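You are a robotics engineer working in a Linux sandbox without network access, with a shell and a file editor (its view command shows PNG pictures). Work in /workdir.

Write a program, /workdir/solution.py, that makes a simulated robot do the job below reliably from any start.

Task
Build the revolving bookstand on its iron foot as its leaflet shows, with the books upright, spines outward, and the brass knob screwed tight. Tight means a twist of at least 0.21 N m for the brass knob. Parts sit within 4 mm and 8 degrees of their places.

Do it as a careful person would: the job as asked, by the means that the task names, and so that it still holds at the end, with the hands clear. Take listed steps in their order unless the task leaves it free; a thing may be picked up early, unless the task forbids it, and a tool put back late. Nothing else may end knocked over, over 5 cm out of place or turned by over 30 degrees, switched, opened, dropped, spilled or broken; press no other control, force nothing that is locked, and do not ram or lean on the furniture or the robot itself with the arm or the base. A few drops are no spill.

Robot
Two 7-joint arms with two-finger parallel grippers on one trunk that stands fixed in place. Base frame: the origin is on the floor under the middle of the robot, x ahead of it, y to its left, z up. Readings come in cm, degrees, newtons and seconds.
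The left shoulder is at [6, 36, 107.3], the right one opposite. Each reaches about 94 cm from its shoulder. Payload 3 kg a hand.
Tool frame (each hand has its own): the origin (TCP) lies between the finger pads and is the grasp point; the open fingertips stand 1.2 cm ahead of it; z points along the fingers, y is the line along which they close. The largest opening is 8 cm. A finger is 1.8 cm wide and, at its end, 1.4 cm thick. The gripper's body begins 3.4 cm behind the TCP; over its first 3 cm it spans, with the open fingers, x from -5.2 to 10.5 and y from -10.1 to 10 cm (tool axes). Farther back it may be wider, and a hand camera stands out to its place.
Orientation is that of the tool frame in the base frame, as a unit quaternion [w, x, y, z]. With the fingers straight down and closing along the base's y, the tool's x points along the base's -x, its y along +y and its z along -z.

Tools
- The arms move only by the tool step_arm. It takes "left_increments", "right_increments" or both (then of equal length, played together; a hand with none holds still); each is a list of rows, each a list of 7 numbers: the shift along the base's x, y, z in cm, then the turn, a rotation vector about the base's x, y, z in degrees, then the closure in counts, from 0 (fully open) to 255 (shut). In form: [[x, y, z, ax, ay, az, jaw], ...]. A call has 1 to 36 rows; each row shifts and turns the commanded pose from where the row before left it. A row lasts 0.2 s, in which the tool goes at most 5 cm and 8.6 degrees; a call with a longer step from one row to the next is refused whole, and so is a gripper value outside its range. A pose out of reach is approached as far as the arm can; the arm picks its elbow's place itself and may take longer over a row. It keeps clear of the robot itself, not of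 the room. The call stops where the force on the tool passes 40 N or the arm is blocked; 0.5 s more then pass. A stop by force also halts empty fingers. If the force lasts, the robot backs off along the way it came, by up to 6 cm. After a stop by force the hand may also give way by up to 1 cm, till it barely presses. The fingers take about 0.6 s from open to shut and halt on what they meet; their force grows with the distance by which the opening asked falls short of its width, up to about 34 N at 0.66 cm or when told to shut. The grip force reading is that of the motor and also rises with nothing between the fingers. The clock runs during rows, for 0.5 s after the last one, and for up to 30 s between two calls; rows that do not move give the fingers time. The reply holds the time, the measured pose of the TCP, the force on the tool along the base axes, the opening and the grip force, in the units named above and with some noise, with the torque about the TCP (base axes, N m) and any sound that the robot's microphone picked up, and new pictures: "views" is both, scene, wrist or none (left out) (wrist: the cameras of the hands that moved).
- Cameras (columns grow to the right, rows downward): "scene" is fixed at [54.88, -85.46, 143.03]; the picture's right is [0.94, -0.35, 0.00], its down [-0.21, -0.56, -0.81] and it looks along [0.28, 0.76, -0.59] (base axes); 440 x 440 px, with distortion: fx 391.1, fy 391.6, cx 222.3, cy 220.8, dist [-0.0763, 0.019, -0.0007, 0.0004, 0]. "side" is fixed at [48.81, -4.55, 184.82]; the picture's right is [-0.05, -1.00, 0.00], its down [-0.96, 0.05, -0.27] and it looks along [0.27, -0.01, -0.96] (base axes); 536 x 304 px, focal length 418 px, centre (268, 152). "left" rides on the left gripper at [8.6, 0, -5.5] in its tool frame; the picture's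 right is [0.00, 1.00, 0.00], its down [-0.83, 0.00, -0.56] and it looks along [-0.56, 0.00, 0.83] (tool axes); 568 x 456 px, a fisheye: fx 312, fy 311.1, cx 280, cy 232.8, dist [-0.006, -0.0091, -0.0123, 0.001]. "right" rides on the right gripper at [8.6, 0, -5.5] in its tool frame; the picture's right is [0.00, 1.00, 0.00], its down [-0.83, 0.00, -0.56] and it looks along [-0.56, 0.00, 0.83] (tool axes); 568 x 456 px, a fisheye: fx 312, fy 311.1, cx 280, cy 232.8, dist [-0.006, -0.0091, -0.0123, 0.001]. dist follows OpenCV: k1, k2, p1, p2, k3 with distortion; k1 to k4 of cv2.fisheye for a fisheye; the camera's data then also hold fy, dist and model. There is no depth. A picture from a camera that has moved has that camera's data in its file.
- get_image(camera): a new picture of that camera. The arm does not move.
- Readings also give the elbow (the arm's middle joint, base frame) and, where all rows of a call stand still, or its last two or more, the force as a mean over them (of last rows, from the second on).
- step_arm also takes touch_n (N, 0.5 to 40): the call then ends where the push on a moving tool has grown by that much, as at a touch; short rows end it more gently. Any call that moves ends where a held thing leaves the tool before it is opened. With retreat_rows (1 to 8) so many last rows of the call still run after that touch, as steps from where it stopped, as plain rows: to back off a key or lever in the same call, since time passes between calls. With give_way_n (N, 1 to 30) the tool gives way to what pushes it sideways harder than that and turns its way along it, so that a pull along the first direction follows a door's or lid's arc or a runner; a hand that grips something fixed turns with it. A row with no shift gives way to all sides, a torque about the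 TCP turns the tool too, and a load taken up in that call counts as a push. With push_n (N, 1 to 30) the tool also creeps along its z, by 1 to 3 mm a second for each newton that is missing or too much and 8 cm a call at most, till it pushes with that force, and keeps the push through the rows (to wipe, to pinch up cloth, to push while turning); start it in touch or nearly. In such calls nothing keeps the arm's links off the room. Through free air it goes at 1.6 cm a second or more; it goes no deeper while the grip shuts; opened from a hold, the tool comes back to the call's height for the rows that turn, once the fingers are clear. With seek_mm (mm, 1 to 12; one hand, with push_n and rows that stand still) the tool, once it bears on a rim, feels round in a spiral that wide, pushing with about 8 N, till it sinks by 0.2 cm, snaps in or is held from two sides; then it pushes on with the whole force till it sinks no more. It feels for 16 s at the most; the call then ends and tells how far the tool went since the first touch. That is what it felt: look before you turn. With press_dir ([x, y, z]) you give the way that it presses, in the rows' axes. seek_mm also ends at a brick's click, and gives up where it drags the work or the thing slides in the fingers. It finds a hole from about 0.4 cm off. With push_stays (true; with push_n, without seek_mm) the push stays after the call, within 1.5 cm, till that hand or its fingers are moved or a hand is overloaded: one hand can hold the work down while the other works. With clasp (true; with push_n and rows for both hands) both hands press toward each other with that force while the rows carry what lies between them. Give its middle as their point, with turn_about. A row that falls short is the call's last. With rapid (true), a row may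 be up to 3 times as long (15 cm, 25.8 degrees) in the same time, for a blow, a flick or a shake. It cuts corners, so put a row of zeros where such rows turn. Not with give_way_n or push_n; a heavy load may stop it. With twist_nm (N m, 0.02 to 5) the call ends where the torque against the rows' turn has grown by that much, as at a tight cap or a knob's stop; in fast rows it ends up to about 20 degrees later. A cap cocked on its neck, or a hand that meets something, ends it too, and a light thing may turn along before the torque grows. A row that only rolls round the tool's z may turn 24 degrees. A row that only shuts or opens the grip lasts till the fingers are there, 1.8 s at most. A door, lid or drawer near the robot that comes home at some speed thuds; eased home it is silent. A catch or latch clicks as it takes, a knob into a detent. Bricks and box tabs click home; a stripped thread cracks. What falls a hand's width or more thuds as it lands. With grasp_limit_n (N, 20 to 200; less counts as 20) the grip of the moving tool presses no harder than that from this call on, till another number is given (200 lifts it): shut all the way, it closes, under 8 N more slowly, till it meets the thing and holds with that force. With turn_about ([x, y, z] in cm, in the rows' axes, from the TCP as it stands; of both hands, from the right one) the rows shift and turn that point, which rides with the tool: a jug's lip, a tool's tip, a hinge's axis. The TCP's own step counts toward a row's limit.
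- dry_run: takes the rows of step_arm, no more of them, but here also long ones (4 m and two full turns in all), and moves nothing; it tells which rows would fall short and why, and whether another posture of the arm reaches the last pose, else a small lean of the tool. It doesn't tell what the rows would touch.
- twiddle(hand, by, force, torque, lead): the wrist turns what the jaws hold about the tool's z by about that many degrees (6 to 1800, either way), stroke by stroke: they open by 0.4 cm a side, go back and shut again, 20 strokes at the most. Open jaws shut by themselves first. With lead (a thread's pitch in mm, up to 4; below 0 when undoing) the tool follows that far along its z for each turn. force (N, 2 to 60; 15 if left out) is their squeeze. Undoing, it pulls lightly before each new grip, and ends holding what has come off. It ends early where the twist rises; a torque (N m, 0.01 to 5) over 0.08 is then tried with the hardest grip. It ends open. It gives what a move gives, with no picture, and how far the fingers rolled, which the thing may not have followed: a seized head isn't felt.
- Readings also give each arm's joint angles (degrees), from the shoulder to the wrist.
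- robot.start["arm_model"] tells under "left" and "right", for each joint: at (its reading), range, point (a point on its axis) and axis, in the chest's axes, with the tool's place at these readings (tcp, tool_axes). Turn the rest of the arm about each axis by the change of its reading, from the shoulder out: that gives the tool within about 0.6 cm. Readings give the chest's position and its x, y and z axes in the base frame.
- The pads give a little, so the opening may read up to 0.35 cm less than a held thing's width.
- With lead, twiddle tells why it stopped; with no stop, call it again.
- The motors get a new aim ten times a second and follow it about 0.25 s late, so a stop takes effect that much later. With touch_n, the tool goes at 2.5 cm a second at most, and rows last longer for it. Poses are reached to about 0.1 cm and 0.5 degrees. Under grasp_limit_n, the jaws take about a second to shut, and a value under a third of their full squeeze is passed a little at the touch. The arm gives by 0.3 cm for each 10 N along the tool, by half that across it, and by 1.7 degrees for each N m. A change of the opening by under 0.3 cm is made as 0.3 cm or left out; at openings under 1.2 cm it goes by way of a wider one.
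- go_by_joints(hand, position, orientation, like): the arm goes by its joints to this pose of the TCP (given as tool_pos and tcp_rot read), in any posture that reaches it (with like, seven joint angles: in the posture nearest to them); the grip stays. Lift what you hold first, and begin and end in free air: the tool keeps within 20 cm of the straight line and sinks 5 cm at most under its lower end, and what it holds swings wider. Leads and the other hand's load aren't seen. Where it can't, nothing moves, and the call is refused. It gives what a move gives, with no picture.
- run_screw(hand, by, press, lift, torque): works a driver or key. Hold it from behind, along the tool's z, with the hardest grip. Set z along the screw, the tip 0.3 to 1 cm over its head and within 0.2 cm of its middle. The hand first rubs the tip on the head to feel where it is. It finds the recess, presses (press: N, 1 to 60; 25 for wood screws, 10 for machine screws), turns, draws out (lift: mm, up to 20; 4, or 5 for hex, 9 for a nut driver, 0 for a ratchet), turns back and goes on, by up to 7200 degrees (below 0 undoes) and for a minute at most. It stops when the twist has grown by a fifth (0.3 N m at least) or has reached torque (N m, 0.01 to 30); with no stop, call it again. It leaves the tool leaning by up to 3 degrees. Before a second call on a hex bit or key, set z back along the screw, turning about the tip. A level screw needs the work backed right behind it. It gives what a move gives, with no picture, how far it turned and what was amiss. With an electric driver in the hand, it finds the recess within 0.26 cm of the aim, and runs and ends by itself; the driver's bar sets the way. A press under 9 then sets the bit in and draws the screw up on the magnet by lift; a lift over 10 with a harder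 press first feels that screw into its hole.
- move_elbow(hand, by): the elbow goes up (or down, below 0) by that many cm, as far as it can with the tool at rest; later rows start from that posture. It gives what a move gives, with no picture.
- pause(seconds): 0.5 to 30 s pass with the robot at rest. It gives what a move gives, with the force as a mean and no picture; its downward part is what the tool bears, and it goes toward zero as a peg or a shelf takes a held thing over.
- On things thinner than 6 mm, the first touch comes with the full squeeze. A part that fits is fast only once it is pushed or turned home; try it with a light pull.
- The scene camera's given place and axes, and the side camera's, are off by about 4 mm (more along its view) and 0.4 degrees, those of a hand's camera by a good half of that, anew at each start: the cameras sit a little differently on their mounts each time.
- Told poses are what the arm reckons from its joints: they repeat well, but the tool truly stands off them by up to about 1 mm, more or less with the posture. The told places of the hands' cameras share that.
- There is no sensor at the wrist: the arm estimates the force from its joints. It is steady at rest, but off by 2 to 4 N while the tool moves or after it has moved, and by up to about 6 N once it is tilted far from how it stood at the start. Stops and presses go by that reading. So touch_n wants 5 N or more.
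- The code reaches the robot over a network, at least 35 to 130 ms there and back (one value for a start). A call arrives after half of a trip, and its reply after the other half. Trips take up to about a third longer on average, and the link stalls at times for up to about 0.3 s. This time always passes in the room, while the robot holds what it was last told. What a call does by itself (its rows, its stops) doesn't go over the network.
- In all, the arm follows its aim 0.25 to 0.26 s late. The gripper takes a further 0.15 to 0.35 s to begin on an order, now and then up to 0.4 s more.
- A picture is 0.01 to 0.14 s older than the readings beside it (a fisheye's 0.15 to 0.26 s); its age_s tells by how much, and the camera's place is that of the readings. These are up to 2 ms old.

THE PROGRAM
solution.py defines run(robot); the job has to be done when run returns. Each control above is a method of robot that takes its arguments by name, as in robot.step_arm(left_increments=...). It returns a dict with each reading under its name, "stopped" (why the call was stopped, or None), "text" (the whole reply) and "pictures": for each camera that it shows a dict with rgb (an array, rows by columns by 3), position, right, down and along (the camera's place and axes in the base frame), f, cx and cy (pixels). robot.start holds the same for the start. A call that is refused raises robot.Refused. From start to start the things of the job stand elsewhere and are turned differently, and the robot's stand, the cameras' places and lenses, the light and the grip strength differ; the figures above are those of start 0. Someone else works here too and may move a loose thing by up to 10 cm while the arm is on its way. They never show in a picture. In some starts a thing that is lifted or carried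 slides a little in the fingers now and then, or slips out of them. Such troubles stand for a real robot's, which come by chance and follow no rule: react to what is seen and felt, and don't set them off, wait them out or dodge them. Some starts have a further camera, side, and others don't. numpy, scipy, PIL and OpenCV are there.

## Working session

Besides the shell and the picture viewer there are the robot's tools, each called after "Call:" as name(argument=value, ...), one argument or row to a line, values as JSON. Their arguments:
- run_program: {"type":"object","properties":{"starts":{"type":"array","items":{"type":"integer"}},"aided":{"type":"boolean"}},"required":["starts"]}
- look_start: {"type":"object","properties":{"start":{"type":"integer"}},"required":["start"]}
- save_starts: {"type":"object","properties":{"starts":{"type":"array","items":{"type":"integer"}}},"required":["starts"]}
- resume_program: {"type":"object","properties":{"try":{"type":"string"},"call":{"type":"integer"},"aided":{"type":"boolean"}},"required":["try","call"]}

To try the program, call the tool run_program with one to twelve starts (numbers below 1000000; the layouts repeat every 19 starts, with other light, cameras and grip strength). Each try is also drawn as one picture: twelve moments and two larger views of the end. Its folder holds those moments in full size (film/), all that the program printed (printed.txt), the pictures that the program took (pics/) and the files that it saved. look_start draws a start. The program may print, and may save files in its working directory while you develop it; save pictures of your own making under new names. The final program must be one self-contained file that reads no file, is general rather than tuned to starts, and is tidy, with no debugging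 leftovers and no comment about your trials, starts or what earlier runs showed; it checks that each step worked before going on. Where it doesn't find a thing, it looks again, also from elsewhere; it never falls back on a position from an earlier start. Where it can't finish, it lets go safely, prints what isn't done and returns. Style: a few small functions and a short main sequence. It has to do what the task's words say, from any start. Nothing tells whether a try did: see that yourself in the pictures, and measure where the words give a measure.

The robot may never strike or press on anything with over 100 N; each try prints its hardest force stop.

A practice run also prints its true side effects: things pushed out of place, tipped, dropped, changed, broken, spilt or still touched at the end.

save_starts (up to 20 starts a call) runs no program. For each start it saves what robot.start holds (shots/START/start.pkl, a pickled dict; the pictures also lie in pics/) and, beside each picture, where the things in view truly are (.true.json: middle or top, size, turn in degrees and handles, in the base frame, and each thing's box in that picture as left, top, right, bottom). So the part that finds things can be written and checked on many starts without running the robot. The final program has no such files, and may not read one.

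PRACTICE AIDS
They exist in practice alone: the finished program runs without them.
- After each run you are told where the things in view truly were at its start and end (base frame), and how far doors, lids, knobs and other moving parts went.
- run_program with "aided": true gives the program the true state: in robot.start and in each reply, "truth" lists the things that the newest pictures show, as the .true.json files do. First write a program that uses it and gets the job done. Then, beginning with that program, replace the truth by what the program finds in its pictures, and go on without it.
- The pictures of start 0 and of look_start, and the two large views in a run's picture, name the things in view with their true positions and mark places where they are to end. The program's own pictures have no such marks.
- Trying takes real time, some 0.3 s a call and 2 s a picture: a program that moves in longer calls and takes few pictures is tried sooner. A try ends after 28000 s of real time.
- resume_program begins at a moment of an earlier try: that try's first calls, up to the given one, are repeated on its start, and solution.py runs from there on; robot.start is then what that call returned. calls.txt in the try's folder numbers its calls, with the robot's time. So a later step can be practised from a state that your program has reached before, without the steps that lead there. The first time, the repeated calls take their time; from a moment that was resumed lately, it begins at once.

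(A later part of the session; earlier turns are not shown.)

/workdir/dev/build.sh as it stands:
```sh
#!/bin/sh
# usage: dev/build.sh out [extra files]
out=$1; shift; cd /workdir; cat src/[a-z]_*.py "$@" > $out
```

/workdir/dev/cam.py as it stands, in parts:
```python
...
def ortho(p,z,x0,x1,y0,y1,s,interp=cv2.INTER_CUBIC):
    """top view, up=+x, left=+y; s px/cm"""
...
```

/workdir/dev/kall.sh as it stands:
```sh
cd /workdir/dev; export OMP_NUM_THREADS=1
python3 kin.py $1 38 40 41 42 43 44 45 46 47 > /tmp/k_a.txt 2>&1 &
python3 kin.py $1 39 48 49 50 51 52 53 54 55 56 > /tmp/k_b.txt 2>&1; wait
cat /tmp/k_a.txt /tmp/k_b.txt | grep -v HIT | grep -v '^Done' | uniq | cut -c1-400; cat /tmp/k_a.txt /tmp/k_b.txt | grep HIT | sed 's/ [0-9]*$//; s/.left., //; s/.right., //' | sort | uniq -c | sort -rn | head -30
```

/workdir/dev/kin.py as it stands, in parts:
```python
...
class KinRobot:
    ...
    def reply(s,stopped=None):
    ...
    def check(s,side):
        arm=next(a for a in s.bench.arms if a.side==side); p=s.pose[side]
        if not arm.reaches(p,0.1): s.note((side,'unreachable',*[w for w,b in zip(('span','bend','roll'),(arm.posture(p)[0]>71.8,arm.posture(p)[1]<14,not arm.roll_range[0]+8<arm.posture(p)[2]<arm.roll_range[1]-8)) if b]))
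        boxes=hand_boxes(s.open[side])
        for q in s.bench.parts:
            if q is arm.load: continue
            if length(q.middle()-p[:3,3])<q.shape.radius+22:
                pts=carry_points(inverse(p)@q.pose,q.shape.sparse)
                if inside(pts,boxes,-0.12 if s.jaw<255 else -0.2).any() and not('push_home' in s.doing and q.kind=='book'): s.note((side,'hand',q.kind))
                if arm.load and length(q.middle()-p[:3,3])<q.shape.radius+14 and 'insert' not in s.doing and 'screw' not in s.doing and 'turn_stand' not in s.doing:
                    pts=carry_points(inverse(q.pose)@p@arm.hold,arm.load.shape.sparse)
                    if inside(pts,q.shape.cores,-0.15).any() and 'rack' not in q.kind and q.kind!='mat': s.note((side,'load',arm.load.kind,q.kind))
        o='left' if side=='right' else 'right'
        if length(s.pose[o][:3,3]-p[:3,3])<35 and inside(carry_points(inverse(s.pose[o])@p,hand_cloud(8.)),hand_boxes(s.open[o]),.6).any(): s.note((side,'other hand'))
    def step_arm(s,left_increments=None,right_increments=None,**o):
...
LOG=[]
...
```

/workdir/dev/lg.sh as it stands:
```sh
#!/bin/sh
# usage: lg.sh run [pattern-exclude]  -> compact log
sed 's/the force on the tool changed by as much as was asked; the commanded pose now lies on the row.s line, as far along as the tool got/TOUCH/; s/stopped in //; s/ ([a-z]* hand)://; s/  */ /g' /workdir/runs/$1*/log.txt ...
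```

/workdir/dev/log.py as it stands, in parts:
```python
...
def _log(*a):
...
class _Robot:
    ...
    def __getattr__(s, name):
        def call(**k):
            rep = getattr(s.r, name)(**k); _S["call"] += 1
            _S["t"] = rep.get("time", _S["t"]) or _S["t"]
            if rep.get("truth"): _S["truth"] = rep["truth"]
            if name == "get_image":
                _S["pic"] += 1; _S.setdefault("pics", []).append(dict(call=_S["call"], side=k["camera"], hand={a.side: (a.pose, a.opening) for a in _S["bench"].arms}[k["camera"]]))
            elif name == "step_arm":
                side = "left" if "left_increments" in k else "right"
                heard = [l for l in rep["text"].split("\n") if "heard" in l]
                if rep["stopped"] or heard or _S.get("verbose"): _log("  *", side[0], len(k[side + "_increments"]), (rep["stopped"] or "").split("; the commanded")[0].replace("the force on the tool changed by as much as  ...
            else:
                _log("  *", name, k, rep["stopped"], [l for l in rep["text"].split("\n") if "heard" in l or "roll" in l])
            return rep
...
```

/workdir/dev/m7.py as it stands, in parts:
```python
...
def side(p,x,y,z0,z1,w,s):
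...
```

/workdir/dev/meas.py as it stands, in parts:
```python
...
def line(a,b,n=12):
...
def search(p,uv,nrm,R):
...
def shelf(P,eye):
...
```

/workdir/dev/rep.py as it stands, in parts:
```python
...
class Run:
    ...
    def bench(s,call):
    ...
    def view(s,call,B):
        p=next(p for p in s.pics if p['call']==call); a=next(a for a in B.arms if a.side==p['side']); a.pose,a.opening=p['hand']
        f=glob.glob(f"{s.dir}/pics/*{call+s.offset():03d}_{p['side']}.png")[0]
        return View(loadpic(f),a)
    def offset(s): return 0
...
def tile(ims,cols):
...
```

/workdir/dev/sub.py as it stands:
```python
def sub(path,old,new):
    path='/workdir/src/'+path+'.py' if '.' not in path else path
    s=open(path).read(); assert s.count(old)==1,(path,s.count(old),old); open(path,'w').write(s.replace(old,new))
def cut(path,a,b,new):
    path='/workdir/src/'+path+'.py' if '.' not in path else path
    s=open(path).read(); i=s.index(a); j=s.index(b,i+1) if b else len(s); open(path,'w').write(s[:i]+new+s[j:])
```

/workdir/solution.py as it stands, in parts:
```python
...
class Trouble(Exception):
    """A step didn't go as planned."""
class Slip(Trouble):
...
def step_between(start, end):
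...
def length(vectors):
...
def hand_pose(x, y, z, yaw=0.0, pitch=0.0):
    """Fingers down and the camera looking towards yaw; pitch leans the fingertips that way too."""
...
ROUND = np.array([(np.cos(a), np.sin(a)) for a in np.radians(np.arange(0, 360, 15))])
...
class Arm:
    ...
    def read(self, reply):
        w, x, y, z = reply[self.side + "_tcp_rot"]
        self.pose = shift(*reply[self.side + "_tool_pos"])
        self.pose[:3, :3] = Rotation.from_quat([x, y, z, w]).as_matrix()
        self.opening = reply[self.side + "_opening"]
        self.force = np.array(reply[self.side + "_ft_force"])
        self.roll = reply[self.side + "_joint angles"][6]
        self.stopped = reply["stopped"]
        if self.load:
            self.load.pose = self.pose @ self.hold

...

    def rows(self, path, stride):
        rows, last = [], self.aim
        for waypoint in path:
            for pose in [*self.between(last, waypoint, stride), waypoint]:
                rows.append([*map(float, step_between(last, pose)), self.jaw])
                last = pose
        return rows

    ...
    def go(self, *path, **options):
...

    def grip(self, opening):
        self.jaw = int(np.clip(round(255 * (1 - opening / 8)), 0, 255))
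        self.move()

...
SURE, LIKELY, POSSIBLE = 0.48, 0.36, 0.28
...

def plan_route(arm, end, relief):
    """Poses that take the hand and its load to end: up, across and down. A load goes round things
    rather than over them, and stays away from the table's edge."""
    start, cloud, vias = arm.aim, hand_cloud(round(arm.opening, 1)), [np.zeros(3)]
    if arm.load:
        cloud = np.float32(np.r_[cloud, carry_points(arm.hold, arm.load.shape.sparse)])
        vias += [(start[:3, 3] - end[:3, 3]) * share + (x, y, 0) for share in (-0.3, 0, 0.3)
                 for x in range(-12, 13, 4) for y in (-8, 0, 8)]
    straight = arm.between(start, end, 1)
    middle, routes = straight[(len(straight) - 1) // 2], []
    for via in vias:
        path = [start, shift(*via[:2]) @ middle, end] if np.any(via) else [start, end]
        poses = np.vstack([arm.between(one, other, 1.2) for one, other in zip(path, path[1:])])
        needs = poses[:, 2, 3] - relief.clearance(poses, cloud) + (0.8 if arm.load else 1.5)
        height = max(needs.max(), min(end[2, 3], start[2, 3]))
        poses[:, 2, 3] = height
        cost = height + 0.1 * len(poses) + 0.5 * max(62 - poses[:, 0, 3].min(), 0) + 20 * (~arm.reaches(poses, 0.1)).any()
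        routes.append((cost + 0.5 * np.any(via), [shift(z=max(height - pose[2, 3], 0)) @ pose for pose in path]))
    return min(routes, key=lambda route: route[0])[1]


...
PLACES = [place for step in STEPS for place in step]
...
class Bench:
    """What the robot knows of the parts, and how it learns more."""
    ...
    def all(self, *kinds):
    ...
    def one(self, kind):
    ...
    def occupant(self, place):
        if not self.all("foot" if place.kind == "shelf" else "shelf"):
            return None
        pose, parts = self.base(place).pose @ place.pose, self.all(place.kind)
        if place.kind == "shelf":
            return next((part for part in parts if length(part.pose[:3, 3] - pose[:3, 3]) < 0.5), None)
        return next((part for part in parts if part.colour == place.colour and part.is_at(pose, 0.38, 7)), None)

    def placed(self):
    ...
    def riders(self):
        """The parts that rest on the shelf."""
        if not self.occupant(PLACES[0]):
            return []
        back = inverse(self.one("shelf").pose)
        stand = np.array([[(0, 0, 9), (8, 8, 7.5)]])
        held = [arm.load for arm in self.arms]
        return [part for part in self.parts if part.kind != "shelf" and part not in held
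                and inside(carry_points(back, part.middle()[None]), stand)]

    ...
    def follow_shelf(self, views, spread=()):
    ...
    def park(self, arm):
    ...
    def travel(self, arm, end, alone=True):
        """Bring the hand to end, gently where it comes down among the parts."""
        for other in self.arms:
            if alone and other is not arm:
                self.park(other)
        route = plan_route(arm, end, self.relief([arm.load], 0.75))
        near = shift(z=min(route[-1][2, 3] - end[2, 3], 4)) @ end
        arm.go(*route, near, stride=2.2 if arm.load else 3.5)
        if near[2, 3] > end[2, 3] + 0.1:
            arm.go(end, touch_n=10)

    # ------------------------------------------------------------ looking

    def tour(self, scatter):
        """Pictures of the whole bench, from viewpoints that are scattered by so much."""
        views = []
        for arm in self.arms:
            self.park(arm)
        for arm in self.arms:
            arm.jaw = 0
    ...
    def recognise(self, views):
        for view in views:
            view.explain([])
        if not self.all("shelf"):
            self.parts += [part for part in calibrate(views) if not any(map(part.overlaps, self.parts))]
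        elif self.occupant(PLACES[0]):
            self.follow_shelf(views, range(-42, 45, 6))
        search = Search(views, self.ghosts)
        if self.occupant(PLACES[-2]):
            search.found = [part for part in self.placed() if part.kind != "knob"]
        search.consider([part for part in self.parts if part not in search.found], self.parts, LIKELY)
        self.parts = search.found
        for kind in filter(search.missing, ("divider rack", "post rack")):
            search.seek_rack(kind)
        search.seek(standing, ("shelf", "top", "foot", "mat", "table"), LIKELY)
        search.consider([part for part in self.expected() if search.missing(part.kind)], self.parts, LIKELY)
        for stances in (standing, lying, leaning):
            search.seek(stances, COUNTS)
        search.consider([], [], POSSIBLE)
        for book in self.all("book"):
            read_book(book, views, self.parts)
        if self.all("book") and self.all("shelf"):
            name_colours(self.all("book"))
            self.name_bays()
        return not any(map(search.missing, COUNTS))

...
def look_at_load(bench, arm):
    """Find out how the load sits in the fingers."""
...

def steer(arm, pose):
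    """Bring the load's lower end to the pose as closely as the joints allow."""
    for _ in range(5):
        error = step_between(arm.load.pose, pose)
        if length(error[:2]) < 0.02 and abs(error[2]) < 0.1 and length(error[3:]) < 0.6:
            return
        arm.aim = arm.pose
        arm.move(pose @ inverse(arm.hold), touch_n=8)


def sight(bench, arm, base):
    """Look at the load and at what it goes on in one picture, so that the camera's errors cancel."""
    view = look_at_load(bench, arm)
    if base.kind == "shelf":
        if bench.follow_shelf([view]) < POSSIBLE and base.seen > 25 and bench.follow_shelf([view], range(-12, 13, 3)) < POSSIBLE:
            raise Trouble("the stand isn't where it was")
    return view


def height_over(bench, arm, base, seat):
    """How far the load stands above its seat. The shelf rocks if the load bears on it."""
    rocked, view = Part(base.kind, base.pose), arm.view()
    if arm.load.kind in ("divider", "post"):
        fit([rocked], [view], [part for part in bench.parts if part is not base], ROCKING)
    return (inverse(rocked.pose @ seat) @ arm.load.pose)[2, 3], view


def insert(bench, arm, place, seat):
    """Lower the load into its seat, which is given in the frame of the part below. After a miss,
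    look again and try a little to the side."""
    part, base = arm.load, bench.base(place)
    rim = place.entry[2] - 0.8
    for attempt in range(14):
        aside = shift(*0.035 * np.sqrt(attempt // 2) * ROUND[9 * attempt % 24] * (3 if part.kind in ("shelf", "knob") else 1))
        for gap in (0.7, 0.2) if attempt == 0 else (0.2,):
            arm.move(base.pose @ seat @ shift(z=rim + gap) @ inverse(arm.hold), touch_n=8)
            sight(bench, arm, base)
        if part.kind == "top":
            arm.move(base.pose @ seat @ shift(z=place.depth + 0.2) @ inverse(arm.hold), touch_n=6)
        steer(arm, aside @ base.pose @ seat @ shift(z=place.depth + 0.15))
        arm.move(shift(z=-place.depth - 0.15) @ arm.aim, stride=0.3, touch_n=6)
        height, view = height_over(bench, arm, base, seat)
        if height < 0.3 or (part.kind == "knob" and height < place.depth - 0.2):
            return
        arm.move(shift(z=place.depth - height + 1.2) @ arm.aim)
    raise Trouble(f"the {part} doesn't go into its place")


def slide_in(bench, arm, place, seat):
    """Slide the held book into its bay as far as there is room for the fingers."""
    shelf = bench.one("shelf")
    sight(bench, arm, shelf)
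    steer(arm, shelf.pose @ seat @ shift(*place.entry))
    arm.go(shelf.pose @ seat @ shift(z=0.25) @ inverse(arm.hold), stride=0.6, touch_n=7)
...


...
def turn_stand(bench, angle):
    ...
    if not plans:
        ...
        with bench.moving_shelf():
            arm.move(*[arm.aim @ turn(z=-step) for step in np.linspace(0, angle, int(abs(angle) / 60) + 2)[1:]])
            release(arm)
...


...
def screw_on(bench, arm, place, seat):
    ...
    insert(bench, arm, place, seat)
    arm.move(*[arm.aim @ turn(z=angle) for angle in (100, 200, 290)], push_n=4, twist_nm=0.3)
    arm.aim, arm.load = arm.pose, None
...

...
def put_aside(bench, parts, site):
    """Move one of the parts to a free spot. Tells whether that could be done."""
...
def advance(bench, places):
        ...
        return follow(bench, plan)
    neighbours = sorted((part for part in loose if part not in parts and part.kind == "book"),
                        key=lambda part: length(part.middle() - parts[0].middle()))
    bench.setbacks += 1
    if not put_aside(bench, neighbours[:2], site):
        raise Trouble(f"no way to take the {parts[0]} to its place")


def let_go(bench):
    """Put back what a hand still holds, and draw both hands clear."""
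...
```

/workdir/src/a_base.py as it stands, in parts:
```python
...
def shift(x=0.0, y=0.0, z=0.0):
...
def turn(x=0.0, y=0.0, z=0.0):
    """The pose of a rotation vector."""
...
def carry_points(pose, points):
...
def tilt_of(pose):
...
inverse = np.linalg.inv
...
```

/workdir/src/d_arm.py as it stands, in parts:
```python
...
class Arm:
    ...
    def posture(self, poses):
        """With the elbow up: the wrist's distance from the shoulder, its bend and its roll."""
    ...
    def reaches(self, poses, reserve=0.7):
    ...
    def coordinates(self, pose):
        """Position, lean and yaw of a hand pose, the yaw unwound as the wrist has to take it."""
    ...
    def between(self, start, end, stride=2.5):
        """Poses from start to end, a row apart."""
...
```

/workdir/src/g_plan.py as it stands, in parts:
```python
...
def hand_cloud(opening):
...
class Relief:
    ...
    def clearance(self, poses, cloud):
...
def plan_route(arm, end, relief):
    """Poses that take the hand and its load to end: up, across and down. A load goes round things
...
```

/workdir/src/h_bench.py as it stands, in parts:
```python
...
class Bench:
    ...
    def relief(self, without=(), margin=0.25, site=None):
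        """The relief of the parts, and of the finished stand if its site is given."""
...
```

View /workdir/v/a.png

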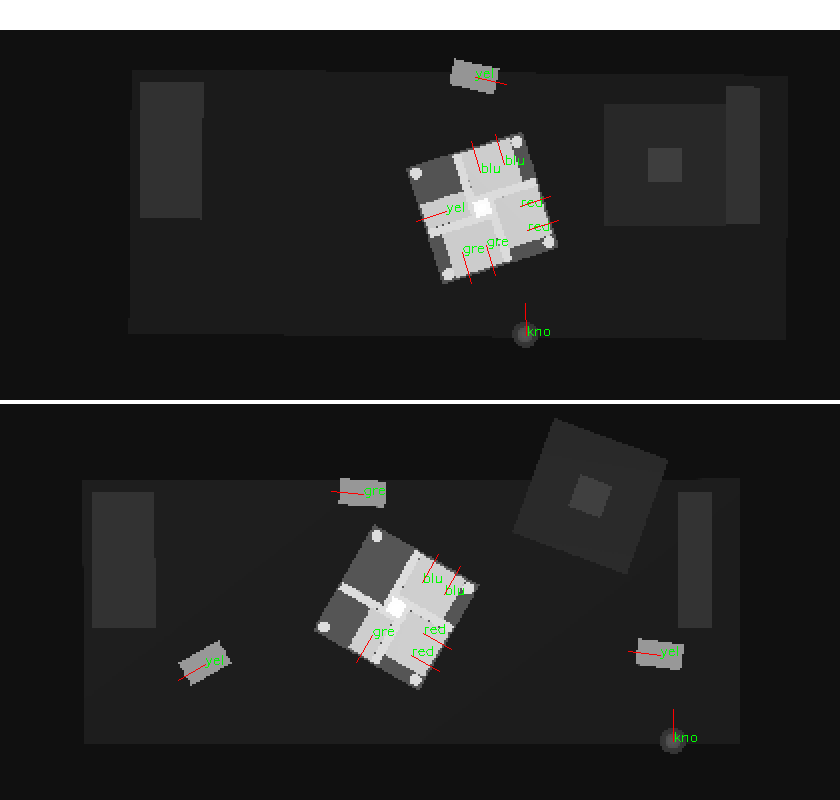

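```bash
cd /workdir/dev; python3 - <<'EOF'
from sub import *
sub('/workdir/dev/rep.py','''        f=glob.glob(f"{s.dir}/pics/*{call+s.offset():03d}_{p['side']}.png")[0]
''','''        F=sorted((f for f in glob.glob(s.dir+'/pics/*.png') if '/000_' not in f),key=lambda f:int(os.path.basename(f).split('_')[0]))
        f=F[len(F)-len(s.pics)+[q['call'] for q in s.pics].index(call)]; assert p['side'] in f
''')
EOF
ls ../runs/023_start19/pics/*.png | wc -l; python3 rep.py 023 shelf,divider 168 174 176 186
```

```text
141
```

View /workdir/v/a.png

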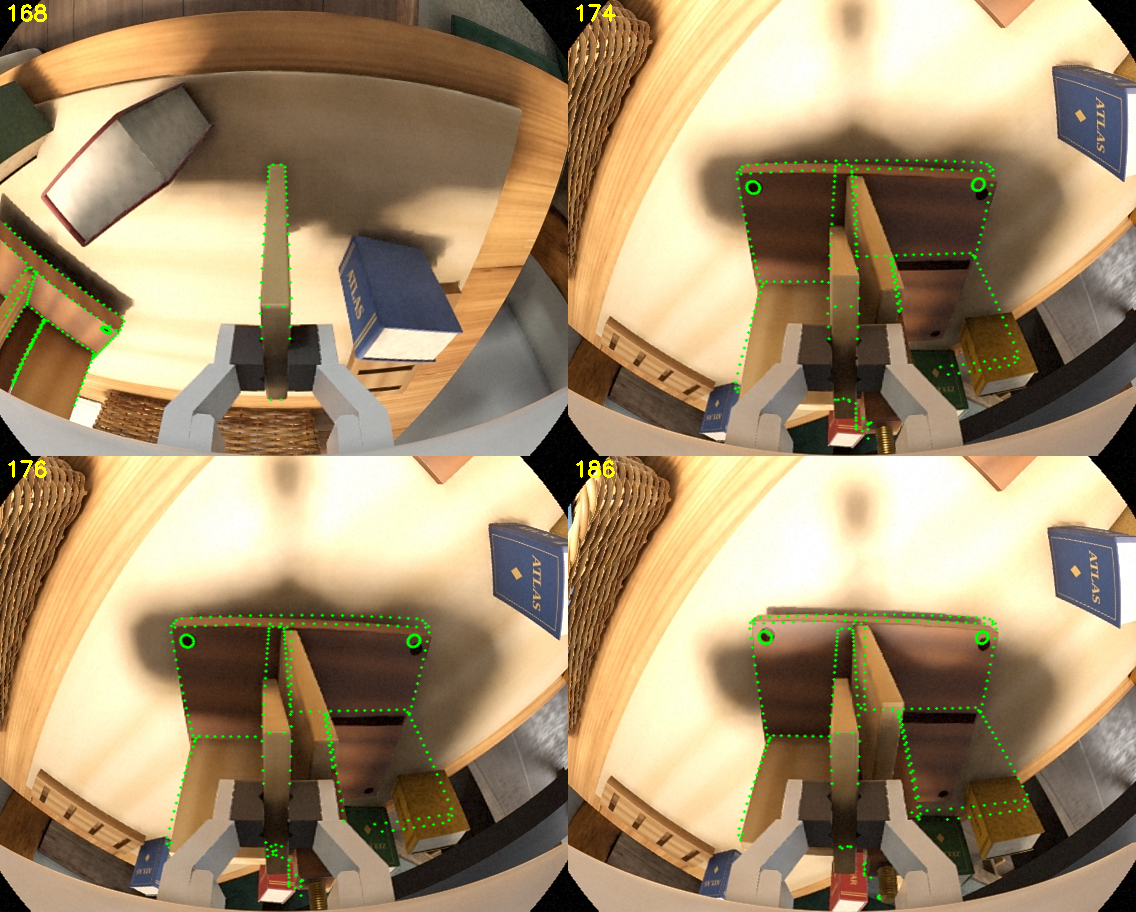

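```bash
cd /workdir/dev; cat > t20.py <<'EOF'
from rep import *
R=Run('023'); B=R.bench(168); a=B.arms[1]; 
end=shift(.85,-.85,1.8)@shift(78.11,-6.68,77.17)@turn(z=134.7)@inverse(a.hold)
rel=B.relief([a.load],.75); route=plan_route(a,end,rel)
for p in route: print(p[:3,3],a.coordinates(p)[5],a.posture(p))
print(a.roll_range)
cloud=np.float32(np.r_[hand_cloud(.7),carry_points(a.hold,a.load.shape.sparse)])
for p,q in zip([a.aim]+route,route):
    P=a.between(p,q,2.2); print(rel.clearance(P,cloud), a.reaches(P)*1)
EOF
python3 t20.py
```

```text
[64.38 18.74 99.15] 0.6875411037429444 (np.float64(72.42211174409796), np.float64(88.23668467512812), np.float64(42.53579829783126))
[ 68.32 -10.72  99.15] 70.11975324204457 (np.float64(59.94955812956582), np.float64(60.348838971361054), np.float64(-47.968781657723724))
[79.02 -7.56 99.15] 135.21245212170234 (np.float64(70.91539716436226), np.float64(80.02282420812321), np.float64(-113.9526319318343))
[-209.0, 119.0]
[ 3.81  5.99  8.18 10.37 12.55 14.74] [0 0 0 0 0 0]
[14.74 14.74  7.07  7.07 14.73 14.73 12.42 11.28  2.91  2.9   2.89 11.4  11.27  2.9 ] [1 1 1 1 1 1 1 1 1 1 1 1 1 1]
[ 2.9   2.9   2.9   2.9   2.8   0.8   0.8   2.81 11.4 ] [1 1 1 1 1 1 1 1 1]
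```

```bash
cd /workdir; cat > dev/x1.py <<'EOF'


def dev_run(robot):
    B = Bench(robot); L, R = B.arms
    def raw(arm, target, n=1, **o):
        rows = arm.rows(target, 2.2) + [[0]*6+[0]]*n
        rep = robot.step_arm(**{arm.side + "_increments": rows[:36]}, **o); arm.read(rep); arm.aim = target[-1]; return rep
    B.park(L); R.go(hand_pose(64, 18.7, 92))
    rep = raw(R, [hand_pose(64.4, 18.7, 106), hand_pose(60, 0, 106)]); _log(rep["text"]); _log(list(rep))
    R.aim = R.pose
    rep = robot.step_arm(right_increments=[[0]*7]*2); _log(rep["right_tool_pos"]); R.read(rep); R.aim = R.pose
    R.go(hand_pose(60, -10, 100))
    rep = robot.dry_run(right_increments=[[4, 28, 6, 0, 0, 0, 0], [0, -20, 0, 0, 0, 0, 0]]); _log(rep["text"]); _log({k: v for k, v in rep.items() if k != "text"})
    rng = np.random.default_rng(0)
    for k in range(8):
        T = hand_pose(rng.uniform(68, 79), rng.uniform(-14, -2), 94, rng.uniform(-60, 150), 15 * (k % 2))
        a = rng.uniform(0, 6.28); out = np.r_[np.cos(a), np.sin(a)]
        R.go(shift(*1.2 * out, 4) @ T); R.go(shift(*1.2 * out, 1.5) @ T)
        res = []
        for i in range(4):
            if i: R.aim = R.pose
            raw(R, [shift(*0.35 * out, 0.6) @ T, T], n=k // 4 * 2 + 1)
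            e = step_between(T, R.pose); res.append(np.round(np.r_[(R.pose @ shift(z=9) - T @ shift(z=9))[:3, 3], length(e[3:])], 2))
        R.aim = R.pose; T2 = shift(z=-0.3) @ R.pose; raw(R, [T2]); res.append(np.round((R.pose @ shift(z=9) - T2 @ shift(z=9))[:3, 3], 2))
        _log(*res)
EOF
dev/build.sh solution.py dev/log.py dev/x1.py
```

```text
(no output)
```

Call:
run_program(
  starts=[19],
)

```text
start 19: the program ran to its end; ended at 112 s after 62 calls; force stops 0; side effects: none; picture: runs/024_start19/film.png
truly, at the start (base frame, cm): iron foot middle [74.1, -4.2, 77.4], turned -142.0 degrees; turning shelf middle [81.0, 15.0, 81.6], turned -88.0 degrees; divider panel middle [73.5, 29.5, 79.8], turned -90.0 degrees; divider panel middle [77.8, 29.5, 79.8], turned -90.0 degrees; divider panel middle [82.1, 29.5, 79.8], turned -90.0 degrees; divider panel middle [86.4, 29.5, 79.8], turned -90.0 degrees; corner post middle [73.5, -42.0, 80.1], turned -90.0 degrees; corner post middle [77.8, -42.0, 80.1], turned -90.0 degrees; corner post middle [82.1, -42.0, 80.1], turned -90.0 degrees; corner post middle [86.4, -42.0, 80.1], turned -90.0 degrees; red miniature book middle [60.0, 12.1, 78.7], turned 31.0 degrees; red miniature book middle [60.6, -32.8, 78.7], turned -90.0 degrees; blue miniature book middle [72.4, -23.7, 78.7], turned 62.0 degrees; blue miniature book middle [69.0, 25.9, 78.7], turned -13.0 degrees; yellow miniature book middle [57.6, -6.2, 78.7], turned 137.0 degrees; yellow miniature book middle [70.3, -32.3, 78.7], turned -177.0 degrees
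truly, at the end (base frame, cm): iron foot middle [74.1, -4.2, 77.4], turned -142.0 degrees; turning shelf middle [81.0, 15.0, 81.6], turned -88.0 degrees; divider panel middle [73.5, 29.5, 79.8], turned -90.0 degrees; divider panel middle [77.8, 29.5, 79.8], turned -90.0 degrees; divider panel middle [82.1, 29.5, 79.8], turned -90.0 degrees; divider panel middle [86.4, 29.5, 79.8], turned -90.0 degrees; corner post middle [73.5, -42.0, 80.1], turned -90.0 degrees; corner post middle [77.8, -42.0, 80.1], turned -90.0 degrees; corner post middle [82.1, -42.0, 80.1], turned -90.0 degrees; corner post middle [86.4, -42.0, 80.1], turned -90.0 degrees; red miniature book middle [60.0, 12.1, 78.7], turned 31.0 degrees; red miniature book middle [60.6, -32.8, 78.7], turned -90.0 degrees; blue miniature book middle [72.4, -23.7, 78.7], turned 62.0 degrees; blue miniature book middle [69.0, 25.9, 78.7], turned -13.0 degrees; yellow miniature book middle [57.6, -6.2, 78.7], turned 137.0 degrees; yellow miniature book middle [70.3, -32.3, 78.7], turned -177.0 degrees
```

```bash
cd /workdir; W=700 dev/lg.sh 024
```

```text
 10 c3 time: 9.6
left_tool_pos: [48.01, 47.99, 105.05]
left_tcp_rot: [0.0, 0.0, 1.0, 0.0]
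left_ft_force: [0.4, 1.2, -0.3]
left_ft_torque: [-0.14, 0.02, -0.07]
left_opening: 8.0
left_gripper_force: 0.1
left_joint angles: [6.7, -19.0, -21.6, 140.9, -8.3, 57.2, -9.4]
left_elbow: [3.29, 39.4, 139.7]
right_tool_pos: [64.14, 18.69, 98.14]
right_tcp_rot: [0.0, 0.0, 1.0, 0.001]
right_ft_force: [-0.4, -0.4, -0.3]
right_ft_torque: [0.07, 0.05, -0.14]
right_opening: 8.0
right_gripper_force: 0.0
right_joint angles: [40.2, 66.2, 10.8, 27.0, -9.9, 87.1, 45.1]
right_elbow: [29.6, -14.01, 112.59]
right hand out of reach, approached as far as the arm can: row 4 (row 4: the arm is stretched; short by 1.8 cm and 0.0 degrees)
right joints allow a turn about the tool's z of: [80.0, -250.0]
chest position: [-0.01, -0.01, 107.29]
chest axes: [[1.0, 0.0, 0.0001], [0.0, 1.0, 0.0], [-0.0001, 0.0, 1.0]]
 10 c3 ['stopped', 'text', 'time', 'left_tool_pos', 'left_tcp_rot', 'left_ft_force', 'left_ft_torque', 'left_opening', 'left_gripper_force', 'left_joint angles', 'left_elbow', 'right_tool_pos', 'right_tcp_rot', 'right_ft_force', 'right_ft_torque', 'right_opening', 'right_gripper_force', 'right_joint angles', 'right_elbow', 'right hand out of reach, approached as far as the arm can', "right joints allow a turn about the tool's z of", 'chest position', 'chest axes', 'pictures']
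 10 c4 [64.17, 18.66, 98.15]
 14 c6 * dry_run {'right_increments': [[4, 28, 6, 0, 0, 0, 0], [0, -20, 0, 0, 0, 0, 0]]} None []
 14 c6 right hand would fall short: row 1 (row 1: the arm is stretched; short by 1.5 cm and 0.0 degrees; another posture of the arm reaches the last pose)
 14 c6 {'stopped': None, 'right hand would fall short': 'row 1 (row 1: the arm is stretched; short by 1.5 cm and 0.0 degrees; another posture of the arm reaches the last pose)', 'pictures': {}}
 24 c13 [ 0. -0.01 0.07 0.26] [-0.05 0.09 -0.07 0.36] [ 0.01 -0.12 0.05 0.26] [-0.06 0.08 -0.01 0.35] [ 0.04 0.01 -0.01]
 37 c20 [-0.08 0.04 0.02 0.33] [-0. -0.07 0.02 0.31] [ 0.01 0.05 -0.01 0.39] [-0. -0.02 -0.03 0.55] [ 0. 0.02 -0.01]
 48 c27 [0.06 0.05 0.02 0.51] [-0.05 -0.09 -0.01 0.37] [0.06 0. 0.01 0.5 ] [-0.07 0.06 -0.03 0.35] [0.01 0.02 0.03]
 58 c34 [ 0.07 -0.06 0.02 0.29] [-0.06 -0.03 0.04 0.29] [-0.03 0.12 -0.03 0.37] [-0.05 -0. 0.03 0.37] [ 0.01 -0.01 -0.02]
 72 c41 [-0.14 0.01 0.01 0.51] [ 0.06 0. -0.04 0.34] [-0.01 -0.05 0.06 0.22] [ 0.04 0.07 -0.03 0.39] [0.01 0.02 0.02]
 86 c48 [-0.08 0.04 -0.03 0.18] [ 0.01 -0.02 -0.03 0.2 ] [-0. -0.02 0.01 0.2 ] [-0.04 0.06 0.02 0.4 ] [ 0.01 0. -0. ]
 99 c55 [0.14 0.01 0.03 0.38] [ 0.03 -0.05 -0.05 0.16] [-0.02 0.01 0.05 0.16] [-0.05 0.01 0. 0.26] [-0.02 0.01 -0.01]
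 112 c62 [ 0.02 0. -0.02 0.28] [ 0. -0.05 -0.02 0.31] [-0.02 0.04 0.03 0.28] [ 0.05 -0.05 -0.02 0.3 ] [-0.03 0.01 0.03]
 112 c62 END cpu 0 pics 0
```

```bash
cd /workdir; cat > dev/x1.py <<'EOF'


def dev_run(robot):
    B = Bench(robot); L, R = B.arms
    def raw(rows, **o):
        R.read(robot.step_arm(right_increments=[[*map(float, r), 0] for r in rows], **o)); R.aim = R.pose
    B.park(L); rng = np.random.default_rng(0); Z = np.zeros(6)
    for k in range(6):
        T = hand_pose(rng.uniform(68, 79), rng.uniform(-14, -2), 94, rng.uniform(-60, 150), 15 * (k % 2))
        tip = inverse(T) @ shift(z=-9.4) @ T
        err = lambda: np.r_[((T @ tip) - (R.pose @ tip))[:2, 3], 0, 0, 0, 0]
        for mode in "ABCDE":
            a = rng.uniform(0, 6.28); out = np.r_[np.cos(a), np.sin(a)]
            R.go(shift(*1.2 * out, 1.5) @ T); R.go(T); res = [length(err())]
            for i in range(5):
                e = err()
                if mode == "A": raw([e, Z])
                if mode == "B": raw([0.5 * e, Z])
                if mode == "C": raw([e + [0, 0, -0.1, 0, 0, 0], Z])
                if mode == "D": raw([Z, Z, Z])
                if mode == "E":
                    pts = [0.12 * 0.72 ** j * np.r_[np.cos(2.1 * j), np.sin(2.1 * j), 0.6 * (-1) ** j, 0, 0, 0] for j in range(6)] + [Z]
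                    raw(list(np.diff([Z] + [p + 0.8 * e for p in pts], axis=0)) + [Z])
                res.append(length(err()))
            _log(mode, np.int32(np.array(res) * 1000))
EOF
dev/build.sh solution.py dev/log.py dev/x1.py
```

```text
(no output)
```

Call:
run_program(
  starts=[19],
)

```text
start 19: the program ran to its end; ended at 275 s after 211 calls; force stops 0; side effects: none; picture: runs/025_start19/film.png
truly, at the start (base frame, cm): iron foot middle [74.1, -4.2, 77.4], turned -142.0 degrees; turning shelf middle [81.0, 15.0, 81.6], turned -88.0 degrees; divider panel middle [73.5, 29.5, 79.8], turned -90.0 degrees; divider panel middle [77.8, 29.5, 79.8], turned -90.0 degrees; divider panel middle [82.1, 29.5, 79.8], turned -90.0 degrees; divider panel middle [86.4, 29.5, 79.8], turned -90.0 degrees; corner post middle [73.5, -42.0, 80.1], turned -90.0 degrees; corner post middle [77.8, -42.0, 80.1], turned -90.0 degrees; corner post middle [82.1, -42.0, 80.1], turned -90.0 degrees; corner post middle [86.4, -42.0, 80.1], turned -90.0 degrees; red miniature book middle [60.0, 12.1, 78.7], turned 31.0 degrees; red miniature book middle [60.6, -32.8, 78.7], turned -90.0 degrees; blue miniature book middle [72.4, -23.7, 78.7], turned 62.0 degrees; blue miniature book middle [69.0, 25.9, 78.7], turned -13.0 degrees; yellow miniature book middle [57.6, -6.2, 78.7], turned 137.0 degrees; yellow miniature book middle [70.3, -32.3, 78.7], turned -177.0 degrees
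truly, at the end (base frame, cm): iron foot middle [74.1, -4.2, 77.4], turned -142.0 degrees; turning shelf middle [81.0, 15.0, 81.6], turned -88.0 degrees; divider panel middle [73.5, 29.5, 79.8], turned -90.0 degrees; divider panel middle [77.8, 29.5, 79.8], turned -90.0 degrees; divider panel middle [82.1, 29.5, 79.8], turned -90.0 degrees; divider panel middle [86.4, 29.5, 79.8], turned -90.0 degrees; corner post middle [73.5, -42.0, 80.1], turned -90.0 degrees; corner post middle [77.8, -42.0, 80.1], turned -90.0 degrees; corner post middle [82.1, -42.0, 80.1], turned -90.0 degrees; corner post middle [86.4, -42.0, 80.1], turned -90.0 degrees; red miniature book middle [60.0, 12.1, 78.7], turned 31.0 degrees; red miniature book middle [60.6, -32.8, 78.7], turned -90.0 degrees; blue miniature book middle [72.4, -23.7, 78.7], turned 62.0 degrees; blue miniature book middle [69.0, 25.9, 78.7], turned -13.0 degrees; yellow miniature book middle [57.6, -6.2, 78.7], turned 137.0 degrees; yellow miniature book middle [70.3, -32.3, 78.7], turned -177.0 degrees
```

```bash
cd /workdir; dev/lg.sh 025 | cut -d' ' -f4- | sort -s -k1,1
```

```text
A [55 65 41 41 38 38]
A [52 60 84 39 39 68]
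A [118 57 100 53 53 61]
A [22 27 27 99 18 21]
A [16 16 41 99 29 51]
A [ 3 12 12 12 12 12]
B [65 24 31 31 74 24]
B [104 12 12 12 12 14]
B [44 44 44 44 66 46]
B [50 45 45 50 50 35]
B [29 25 25 25 25 25]
B [26 13 18 18 67 59]
C [ 61 119 40 40 44 85]
C [23 53 87 38 75 33]
C [101 10 20 1 22 10]
C [54 47 98 34 24 34]
C [90 20 20 25 40 51]
C [67 78 47 86 35 22]
D [19 9 14 14 14 9]
D [66 52 52 52 52 52]
D [46 55 55 55 55 55]
D [66 66 66 66 59 66]
D [33 27 27 27 27 27]
D [20 20 20 20 20 20]
E [71 69 44 38 27 15]
E [31 31 30 62 44 66]
E [56 75 52 32 29 19]
E [98 35 54 42 22 12]
E [37 17 11 19 28 26]
E [90 21 35 17 59 41]
END cpu 0 pics 0
```

```bash
cd /workdir/dev; python3 - <<'EOF'
from sub import *
cut('d_arm','    def rows(self','    def grip(self','''    def rows(self, legs, stride):
        rows, last = [], self.aim
        for leg in legs:
            poses = np.reshape(leg, (-1, 4, 4))
            for waypoint in [*poses, poses[-1]]:
                for pose in self.between(last, waypoint, stride):
                    rows.append([*map(float, step_between(last, pose)), self.jaw])
                    last = pose
        return rows, last

    def move(self, *legs, stride=3.5, **options):
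        """Go along the legs, each one pose or several, with a short halt after each. Tells whether
        the hand got to the end."""
        rows, end = self.rows(legs or [self.aim], stride)
        for first in range(0, len(rows), 36):
            self.read(self.robot.step_arm(**{self.side + "_increments": rows[first:first + 36]}, **options))
            if self.stopped:
                break
        off = length(step_between(self.pose, end).reshape(2, 3))
        self.aim = self.pose if self.stopped or (off > (0.12, 0.7)).any() else end
        if self.load and self.opening < 0.3:
            lost, self.load = self.load, None
            raise Slip(lost)
        return not self.stopped and (off < (0.7, 3)).all()

    def go(self, *legs, **options):
        if not self.move(*legs, **options):
            raise Trouble(f"the {self.side} hand didn't get through ({self.stopped})")

''')
sub('d_arm','''        self.stopped = reply["stopped"]''','''        self.stopped = reply["stopped"] or ("out of reach" if "hand out of reach" in reply["text"] else None)''')
cut('g_plan','def plan_route(',None,'''def heights_over(poses, cloud, relief):
    """A path's heights: one hump that clears the relief, with ramps to either side."""
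    needs = ndimage.maximum_filter1d(poses[:, 2, 3] - relief.clearance(poses, cloud) + 1, 5, mode="nearest")
    needs[[0, -1]] = np.maximum(needs, poses[:, 2, 3])[[0, -1]]
    hump = np.minimum(np.maximum.accumulate(needs), np.maximum.accumulate(needs[::-1])[::-1])
    return (hump - 2 * np.abs(np.subtract(*np.indices((len(hump),) * 2)))).max(1)


def plan_route(arm, end, relief):
    """Poses that take the hand and its load from above where they are to above end. A load goes
    round things rather than over them, and stays away from the table's edge."""
    start, cloud = arm.aim, hand_cloud(round(arm.opening, 1))
    straight = arm.between(start, end, 1)
    middle, routes = straight[(len(straight) - 1) // 2], []
    vias = [(-8, 0), (-8, 8 * arm.sign)]
    if arm.load:
        cloud = np.float32(np.r_[cloud, carry_points(arm.hold, arm.load.shape.sparse)])
        vias = [(start - end)[:2, 3] * share + (x, y) for share in (-0.3, 0, 0.3) for x in range(-12, 13, 4) for y in (-8, 0, 8)]
    for path in [[start, end]] + [[start, shift(*via) @ middle, end] for via in vias]:
        poses = np.vstack([start[None]] + [arm.between(one, other, 1.2) for one, other in zip(path, path[1:])])
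        heights = heights_over(poses, cloud, relief)
        poses[:, 2, 3] = heights if arm.load else np.maximum(heights + 0.7, poses[:, 2, 3])
        cost = 0.1 * len(poses) + 0.5 * len(path) + 30 * (~arm.reaches(poses, 0.2)).any()
        if arm.load:
            cost += 0.5 * (heights.max() + heights.mean()) + 0.5 * max(62 - poses[:, 0, 3].min(), 0)
        routes.append((cost, poses))
    poses = min(routes, key=lambda route: route[0])[1]
    return poses[0], np.r_[poses[2:-1:2 if arm.load else 3], poses[-1:]]
''')
cut('h_bench','        route = plan_route(arm, end, self.relief([arm.load], 0.75))','    # ------------------------------------------------------------ looking','''        rise, across = plan_route(arm, end, self.relief([arm.load], 0.75))
        near = shift(z=min(across[-1, 2, 3] - end[2, 3], 3)) @ end
        arm.go(rise, across, near, stride=2.6 if arm.load else 3.8)
        if near[2, 3] > end[2, 3] + 0.05:
            arm.go(end, touch_n=10)

''')
sub('h_bench','''        if place.kind == "shelf":
            return next((part for part in parts if length(part.pose[:3, 3] - pose[:3, 3]) < 0.5), None)
''','''        if place.kind == "shelf":
            return next((part for part in parts if (np.abs(part.pose - pose)[:3, 3] < (2, 2, 0.5)).all()), None)
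''')
sub('h_bench','''        """The parts that rest on the shelf."""''','''        """The parts that rest on the shelf, and the foot under it."""''')
sub('h_bench','stand = np.array([[(0, 0, 9), (8, 8, 7.5)]])','stand = np.array([[(0, 0, 9), (8, 8, 7.5)], [(0, 0, 0.5), (2, 2, 1)]])')
sub('h_bench','''        if self.occupant(PLACES[-2]):
            search.found = [part for part in self.placed() if part.kind != "knob"]
''','''        if self.occupant(PLACES[0]):
            covered = [part for part in self.placed() if part.kind != "knob"] if self.occupant(PLACES[-2]) else []
            search.found = [self.one("foot"), *covered]
''')
cut('i_hands','def steer(','def height_over(','''def steer(arm, pose):
    """Bring the load's lower end to the pose, as closely as the sticking joints allow."""
    arm.aim = arm.pose
    arm.move(pose @ inverse(arm.hold), touch_n=8)
    for _ in range(3):
        error = (pose - arm.load.pose)[:2, 3]
        if length(error) > 0.03 and not arm.stopped:
            arm.move(shift(*0.6 * error) @ arm.aim)


def sight(bench, arm, base):
    """Look at the load and at what it goes on in one picture, so that the camera's errors cancel."""
    view = look_at_load(bench, arm)
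    if base.kind == "shelf" and bench.follow_shelf([view]) < SURE and base.seen > 25:
        if bench.follow_shelf([view], range(-12, 13, 3)) < LIKELY:
            raise Trouble("the stand isn't where it was")


''')
cut('i_hands','def insert(','def slide_in(','''def insert(bench, arm, place, seat):
    """Lower the load into its seat, which is given in the frame of the part below. After a miss,
    look again and try a little to the side."""
    part, base = arm.load, bench.base(place)
    sight(bench, arm, base)
    arm.go(base.pose @ seat @ shift(z=place.entry[2] - 0.4) @ inverse(arm.hold), touch_n=8)
    for attempt in range(14):
        aside = shift(*0.035 * np.sqrt(attempt // 2) * ROUND[9 * attempt % 24] * (3 if part.kind in ("shelf", "knob") else 1))
        sight(bench, arm, base)
        if part.kind == "top":
            arm.move(base.pose @ seat @ shift(z=place.depth + 0.5) @ inverse(arm.hold), touch_n=6)
        steer(arm, aside @ base.pose @ seat @ shift(z=place.depth + 0.15))
        arm.move(shift(z=-place.depth - 0.15) @ arm.aim, stride=0.3, touch_n=6)
        height, view = height_over(bench, arm, base, seat)
        if height < 0.3 or (part.kind == "knob" and height < place.depth - 0.2):
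            return
        arm.move(shift(z=(base.pose @ seat)[2, 3] + place.depth + 0.5 - part.pose[2, 3]) @ arm.aim)
    raise Trouble(f"the {part} doesn't go into its place")


''')
sub('i_hands','''            arm.move(*[arm.aim @ turn(z=-step) for step in np.linspace(0, angle, int(abs(angle) / 60) + 2)[1:]])''','''            arm.move([arm.aim @ turn(z=-share * angle) for share in (0.5, 1)])''')
sub('i_hands','arm.move(*[arm.aim @ turn(z=angle) for angle in (100, 200, 290)], push_n','arm.move([arm.aim @ turn(z=angle) for angle in (100, 200, 290)], push_n')
cut('j_job','    neighbours = sorted(','def let_go(','''    neighbours = sorted((part for part in loose if part not in parts and part.kind == "book"),
                        key=lambda part: length(part.middle() - parts[0].middle()))
    bench.setbacks += 1
    if not put_aside(bench, [part for part in neighbours if length(part.middle() - parts[0].middle()) < 14], site):
        raise Trouble(f"no way to take the {parts[0]} to its place")


''')
sub('/workdir/dev/log.py','''if rep["stopped"] or heard''','''heard += [l[l.index("row"):] for l in rep["text"].split("\\n") if "out of reach" in l]
                if rep["stopped"] or heard''')
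EOF
cd ..; sh dev/kall.sh | cut -c1-110 | tail -14; dev/build.sh solution.py dev/log.py
```

```text
53 cpu 45 sim 1056 carried 229 calls 456 pics 165 site [76. -9.] spins 5 aside ['Rboo', 'Rfoo', 'Ldiv', 'Rboo'
54 cpu 42 sim 1004 carried 214 calls 436 pics 157 site [78.  4.] spins 7 aside ['Lfoo', 'Ldiv', 'Rkno']
55 cpu 52 sim 1062 carried 222 calls 465 pics 163 site [78.41 -6.4 ] spins 10 aside ['Ldiv', 'Lboo', 'Rboo']
56 cpu 36 sim 1001 carried 212 calls 425 pics 151 site [76.84 -3.58] spins 8 aside ['Ldiv']
     10     HIT ('carry>travel', 'unreachable', 'span')
      4     HIT ('tour>park', 'unreachable', 'bend')
      4     HIT ('screw_on>steady_stand>travel', 'unreachable', 'bend')
      3     HIT ('pick>travel', 'unreachable', 'span')
      3     HIT ('pick>travel', 'unreachable', 'bend')
      2     HIT ('carry>travel', 'unreachable', 'bend')
      1     HIT ('travel>park', 'unreachable', 'bend')
      1     HIT ('tour>park', 'unreachable', 'roll')
      1     HIT ('screw_on>steady_stand>travel', 'unreachable', 'roll')
      1     HIT ('screw_on>steady_stand>travel', 'unreachable', 'bend', 'roll')
```

```bash
cd /workdir/dev; python3 - <<'EOF'
from sub import *
sub('/workdir/dev/kin.py',"if not arm.reaches(p,0.1):","if not arm.reaches(p,0.1) and '-r' in sys.argv and (len(LOG),s.doing)!=getattr(s,'lastr',0): s.lastr=len(LOG),s.doing; print('   ',LOG[-1:],s.doing,side,p[:3,3],'yaw %.0f lean %.0f'%(arm.coordinates(p)[5],180-tilt_of(p)),np.round(arm.posture(p),1))\n        if not arm.reaches(p,0.1):")
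EOF
sh kall.sh -r | grep -v "cpu\|HIT" | cut -c1-150
```

```text
    ['Rtop:ok(15)'] carry>travel right [ 87.97 -28.74 113.43] yaw 5 lean 15 [72.6 82.5 -0.3]
    ['Rkno:ok'] pick>travel right [ 58.12 -23.61  81.54] yaw 176 lean 11 [  41.5   10.  -157.4]
    ['Rkno:ok'] carry>travel right [ 58.02 -24.47  77.5 ] yaw 184 lean 13 [  46.7    9.1 -104.5]
    ['Rtop:ok(15)'] carry>travel right [ 87.36 -26.7  106.18] yaw -41 lean 15 [71.9 81.2 50.7]
    ['Rkno:ok'] screw_on>steady_stand>travel left [56.31 27.07 97.61] yaw -14 lean 35 [ 40.7  11.4 -95.7]
    ['Rkno:ok'] tour>park left [60.05 17.65 93.74] yaw -20 lean 51 [  46.    12.5 -152.3]
    ['Rkno:ok'] screw_on>steady_stand>travel left [56.31 27.07 97.61] yaw -14 lean 35 [ 40.7  11.4 -95.6]
    ['Rkno:ok'] tour>park left [60.05 17.65 93.74] yaw -20 lean 51 [  46.    12.5 -152.3]
    ['Lshe:ok(15)'] travel>park right [ 71.34 -14.13  85.82] yaw -0 lean 25 [53.7 13.5 49. ]
    ['Ldiv:ok(15)'] pick>travel left [ 84.08  31.57 107.96] yaw -86 lean 14 [ 72.3  94.7 -85.5]
    ['Ldiv:ok(15)'] carry>travel left [ 85.57  29.99 100.91] yaw -90 lean 15 [ 72.1  88.8 -89.3]
    ['Rtop:ok(15)'] pick>travel right [ 84.51 -26.49 105.9 ] yaw -62 lean 12 [72.1 91.5 71.3]
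    ['Rtop:ok(15)'] carry>travel right [ 85.55 -30.31 102.86] yaw -78 lean 15 [72.1 89.5 85.5]
    ['Rkno:ok'] pick>travel right [ 71.86 -23.81  80.26] yaw -136 lean 28 [58.3 13.7 54.5]
    ['Rkno:ok'] screw_on>steady_stand>travel left [56.31 27.07 97.61] yaw -14 lean 35 [ 40.7  11.4 -95.6]
    ['Rkno:ok'] tour>park left [60.05 17.65 93.74] yaw -20 lean 51 [  46.    12.5 -152.3]
    ['Rtop:ok(15)'] carry>travel right [ 87.49 -28.53 113.44] yaw 20 lean 15 [ 72.3  83.3 -16.1]
    ['Rpos:ok'] pick>travel right [ 85.04 -34.6  105.75] yaw 142 lean 0 [  72.9   93.4 -140.5]
    ['Rpos:ok'] carry>travel right [ 85.96 -36.13  96.06] yaw 148 lean 0 [  71.9   83.2 -148.4]
    ['Rtop:aside(15)'] carry>travel right [ 87.74 -22.06 110.98] yaw 7 lean 15 [72.5 80.7  2.5]
    ['Rtop:ok(15)'] carry>travel right [ 86.44 -24.99 108.51] yaw 141 lean 15 [  71.9   82.8 -129.5]
    ['Lboo:aside(60)'] pick>travel left [63.57 27.82 96.27] yaw -77 lean 25 [ 41.6  11.5 -61.4]
    ['Lboo:aside(60)'] carry>travel left [88.04 -1.17 83.08] yaw -155 lean 58 [ 70.5  13.5 -99.7]
    ['Rtop:ok(15)'] carry>travel right [ 87.86 -28.93 111.06] yaw -20 lean 15 [72.3 82.6 26.7]
    ['Rkno:ok'] screw_on>steady_stand>travel left [53.46 29.93 98.83] yaw -37 lean 30 [ 33.4  13.9 -74.7]
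    ['Rkno:ok'] tour>park left [60.72  5.94 89.67] yaw 262 lean 70 [ 45.7  39.3 113.1]
```

```bash
cd /workdir/dev; cat > t21.py <<'EOF'
from rep import *
from cam import ortho
ims=[]
for n in (0,3,6,7,10,12,14,16):
    p=pickle.load(open(f'/workdir/shots/{n}/start.pkl','rb'))['pictures']
    k='side' if 'side' in p else 'scene'
    im=ortho(p[k],74.05,80,125,-60,50,5)[:,:,::-1].copy()
    for x in (96,100,110): cv2.line(im,(0,(125-x)*5),(550,(125-x)*5),(0,255,0))
    cv2.putText(im,f'{n} {k}',(5,20),0,.6,(0,255,255),2); ims.append(im)
cv2.imwrite('/workdir/v/a.png',tile(ims,2))
EOF
python3 t21.py
```

```text
(no output)
```

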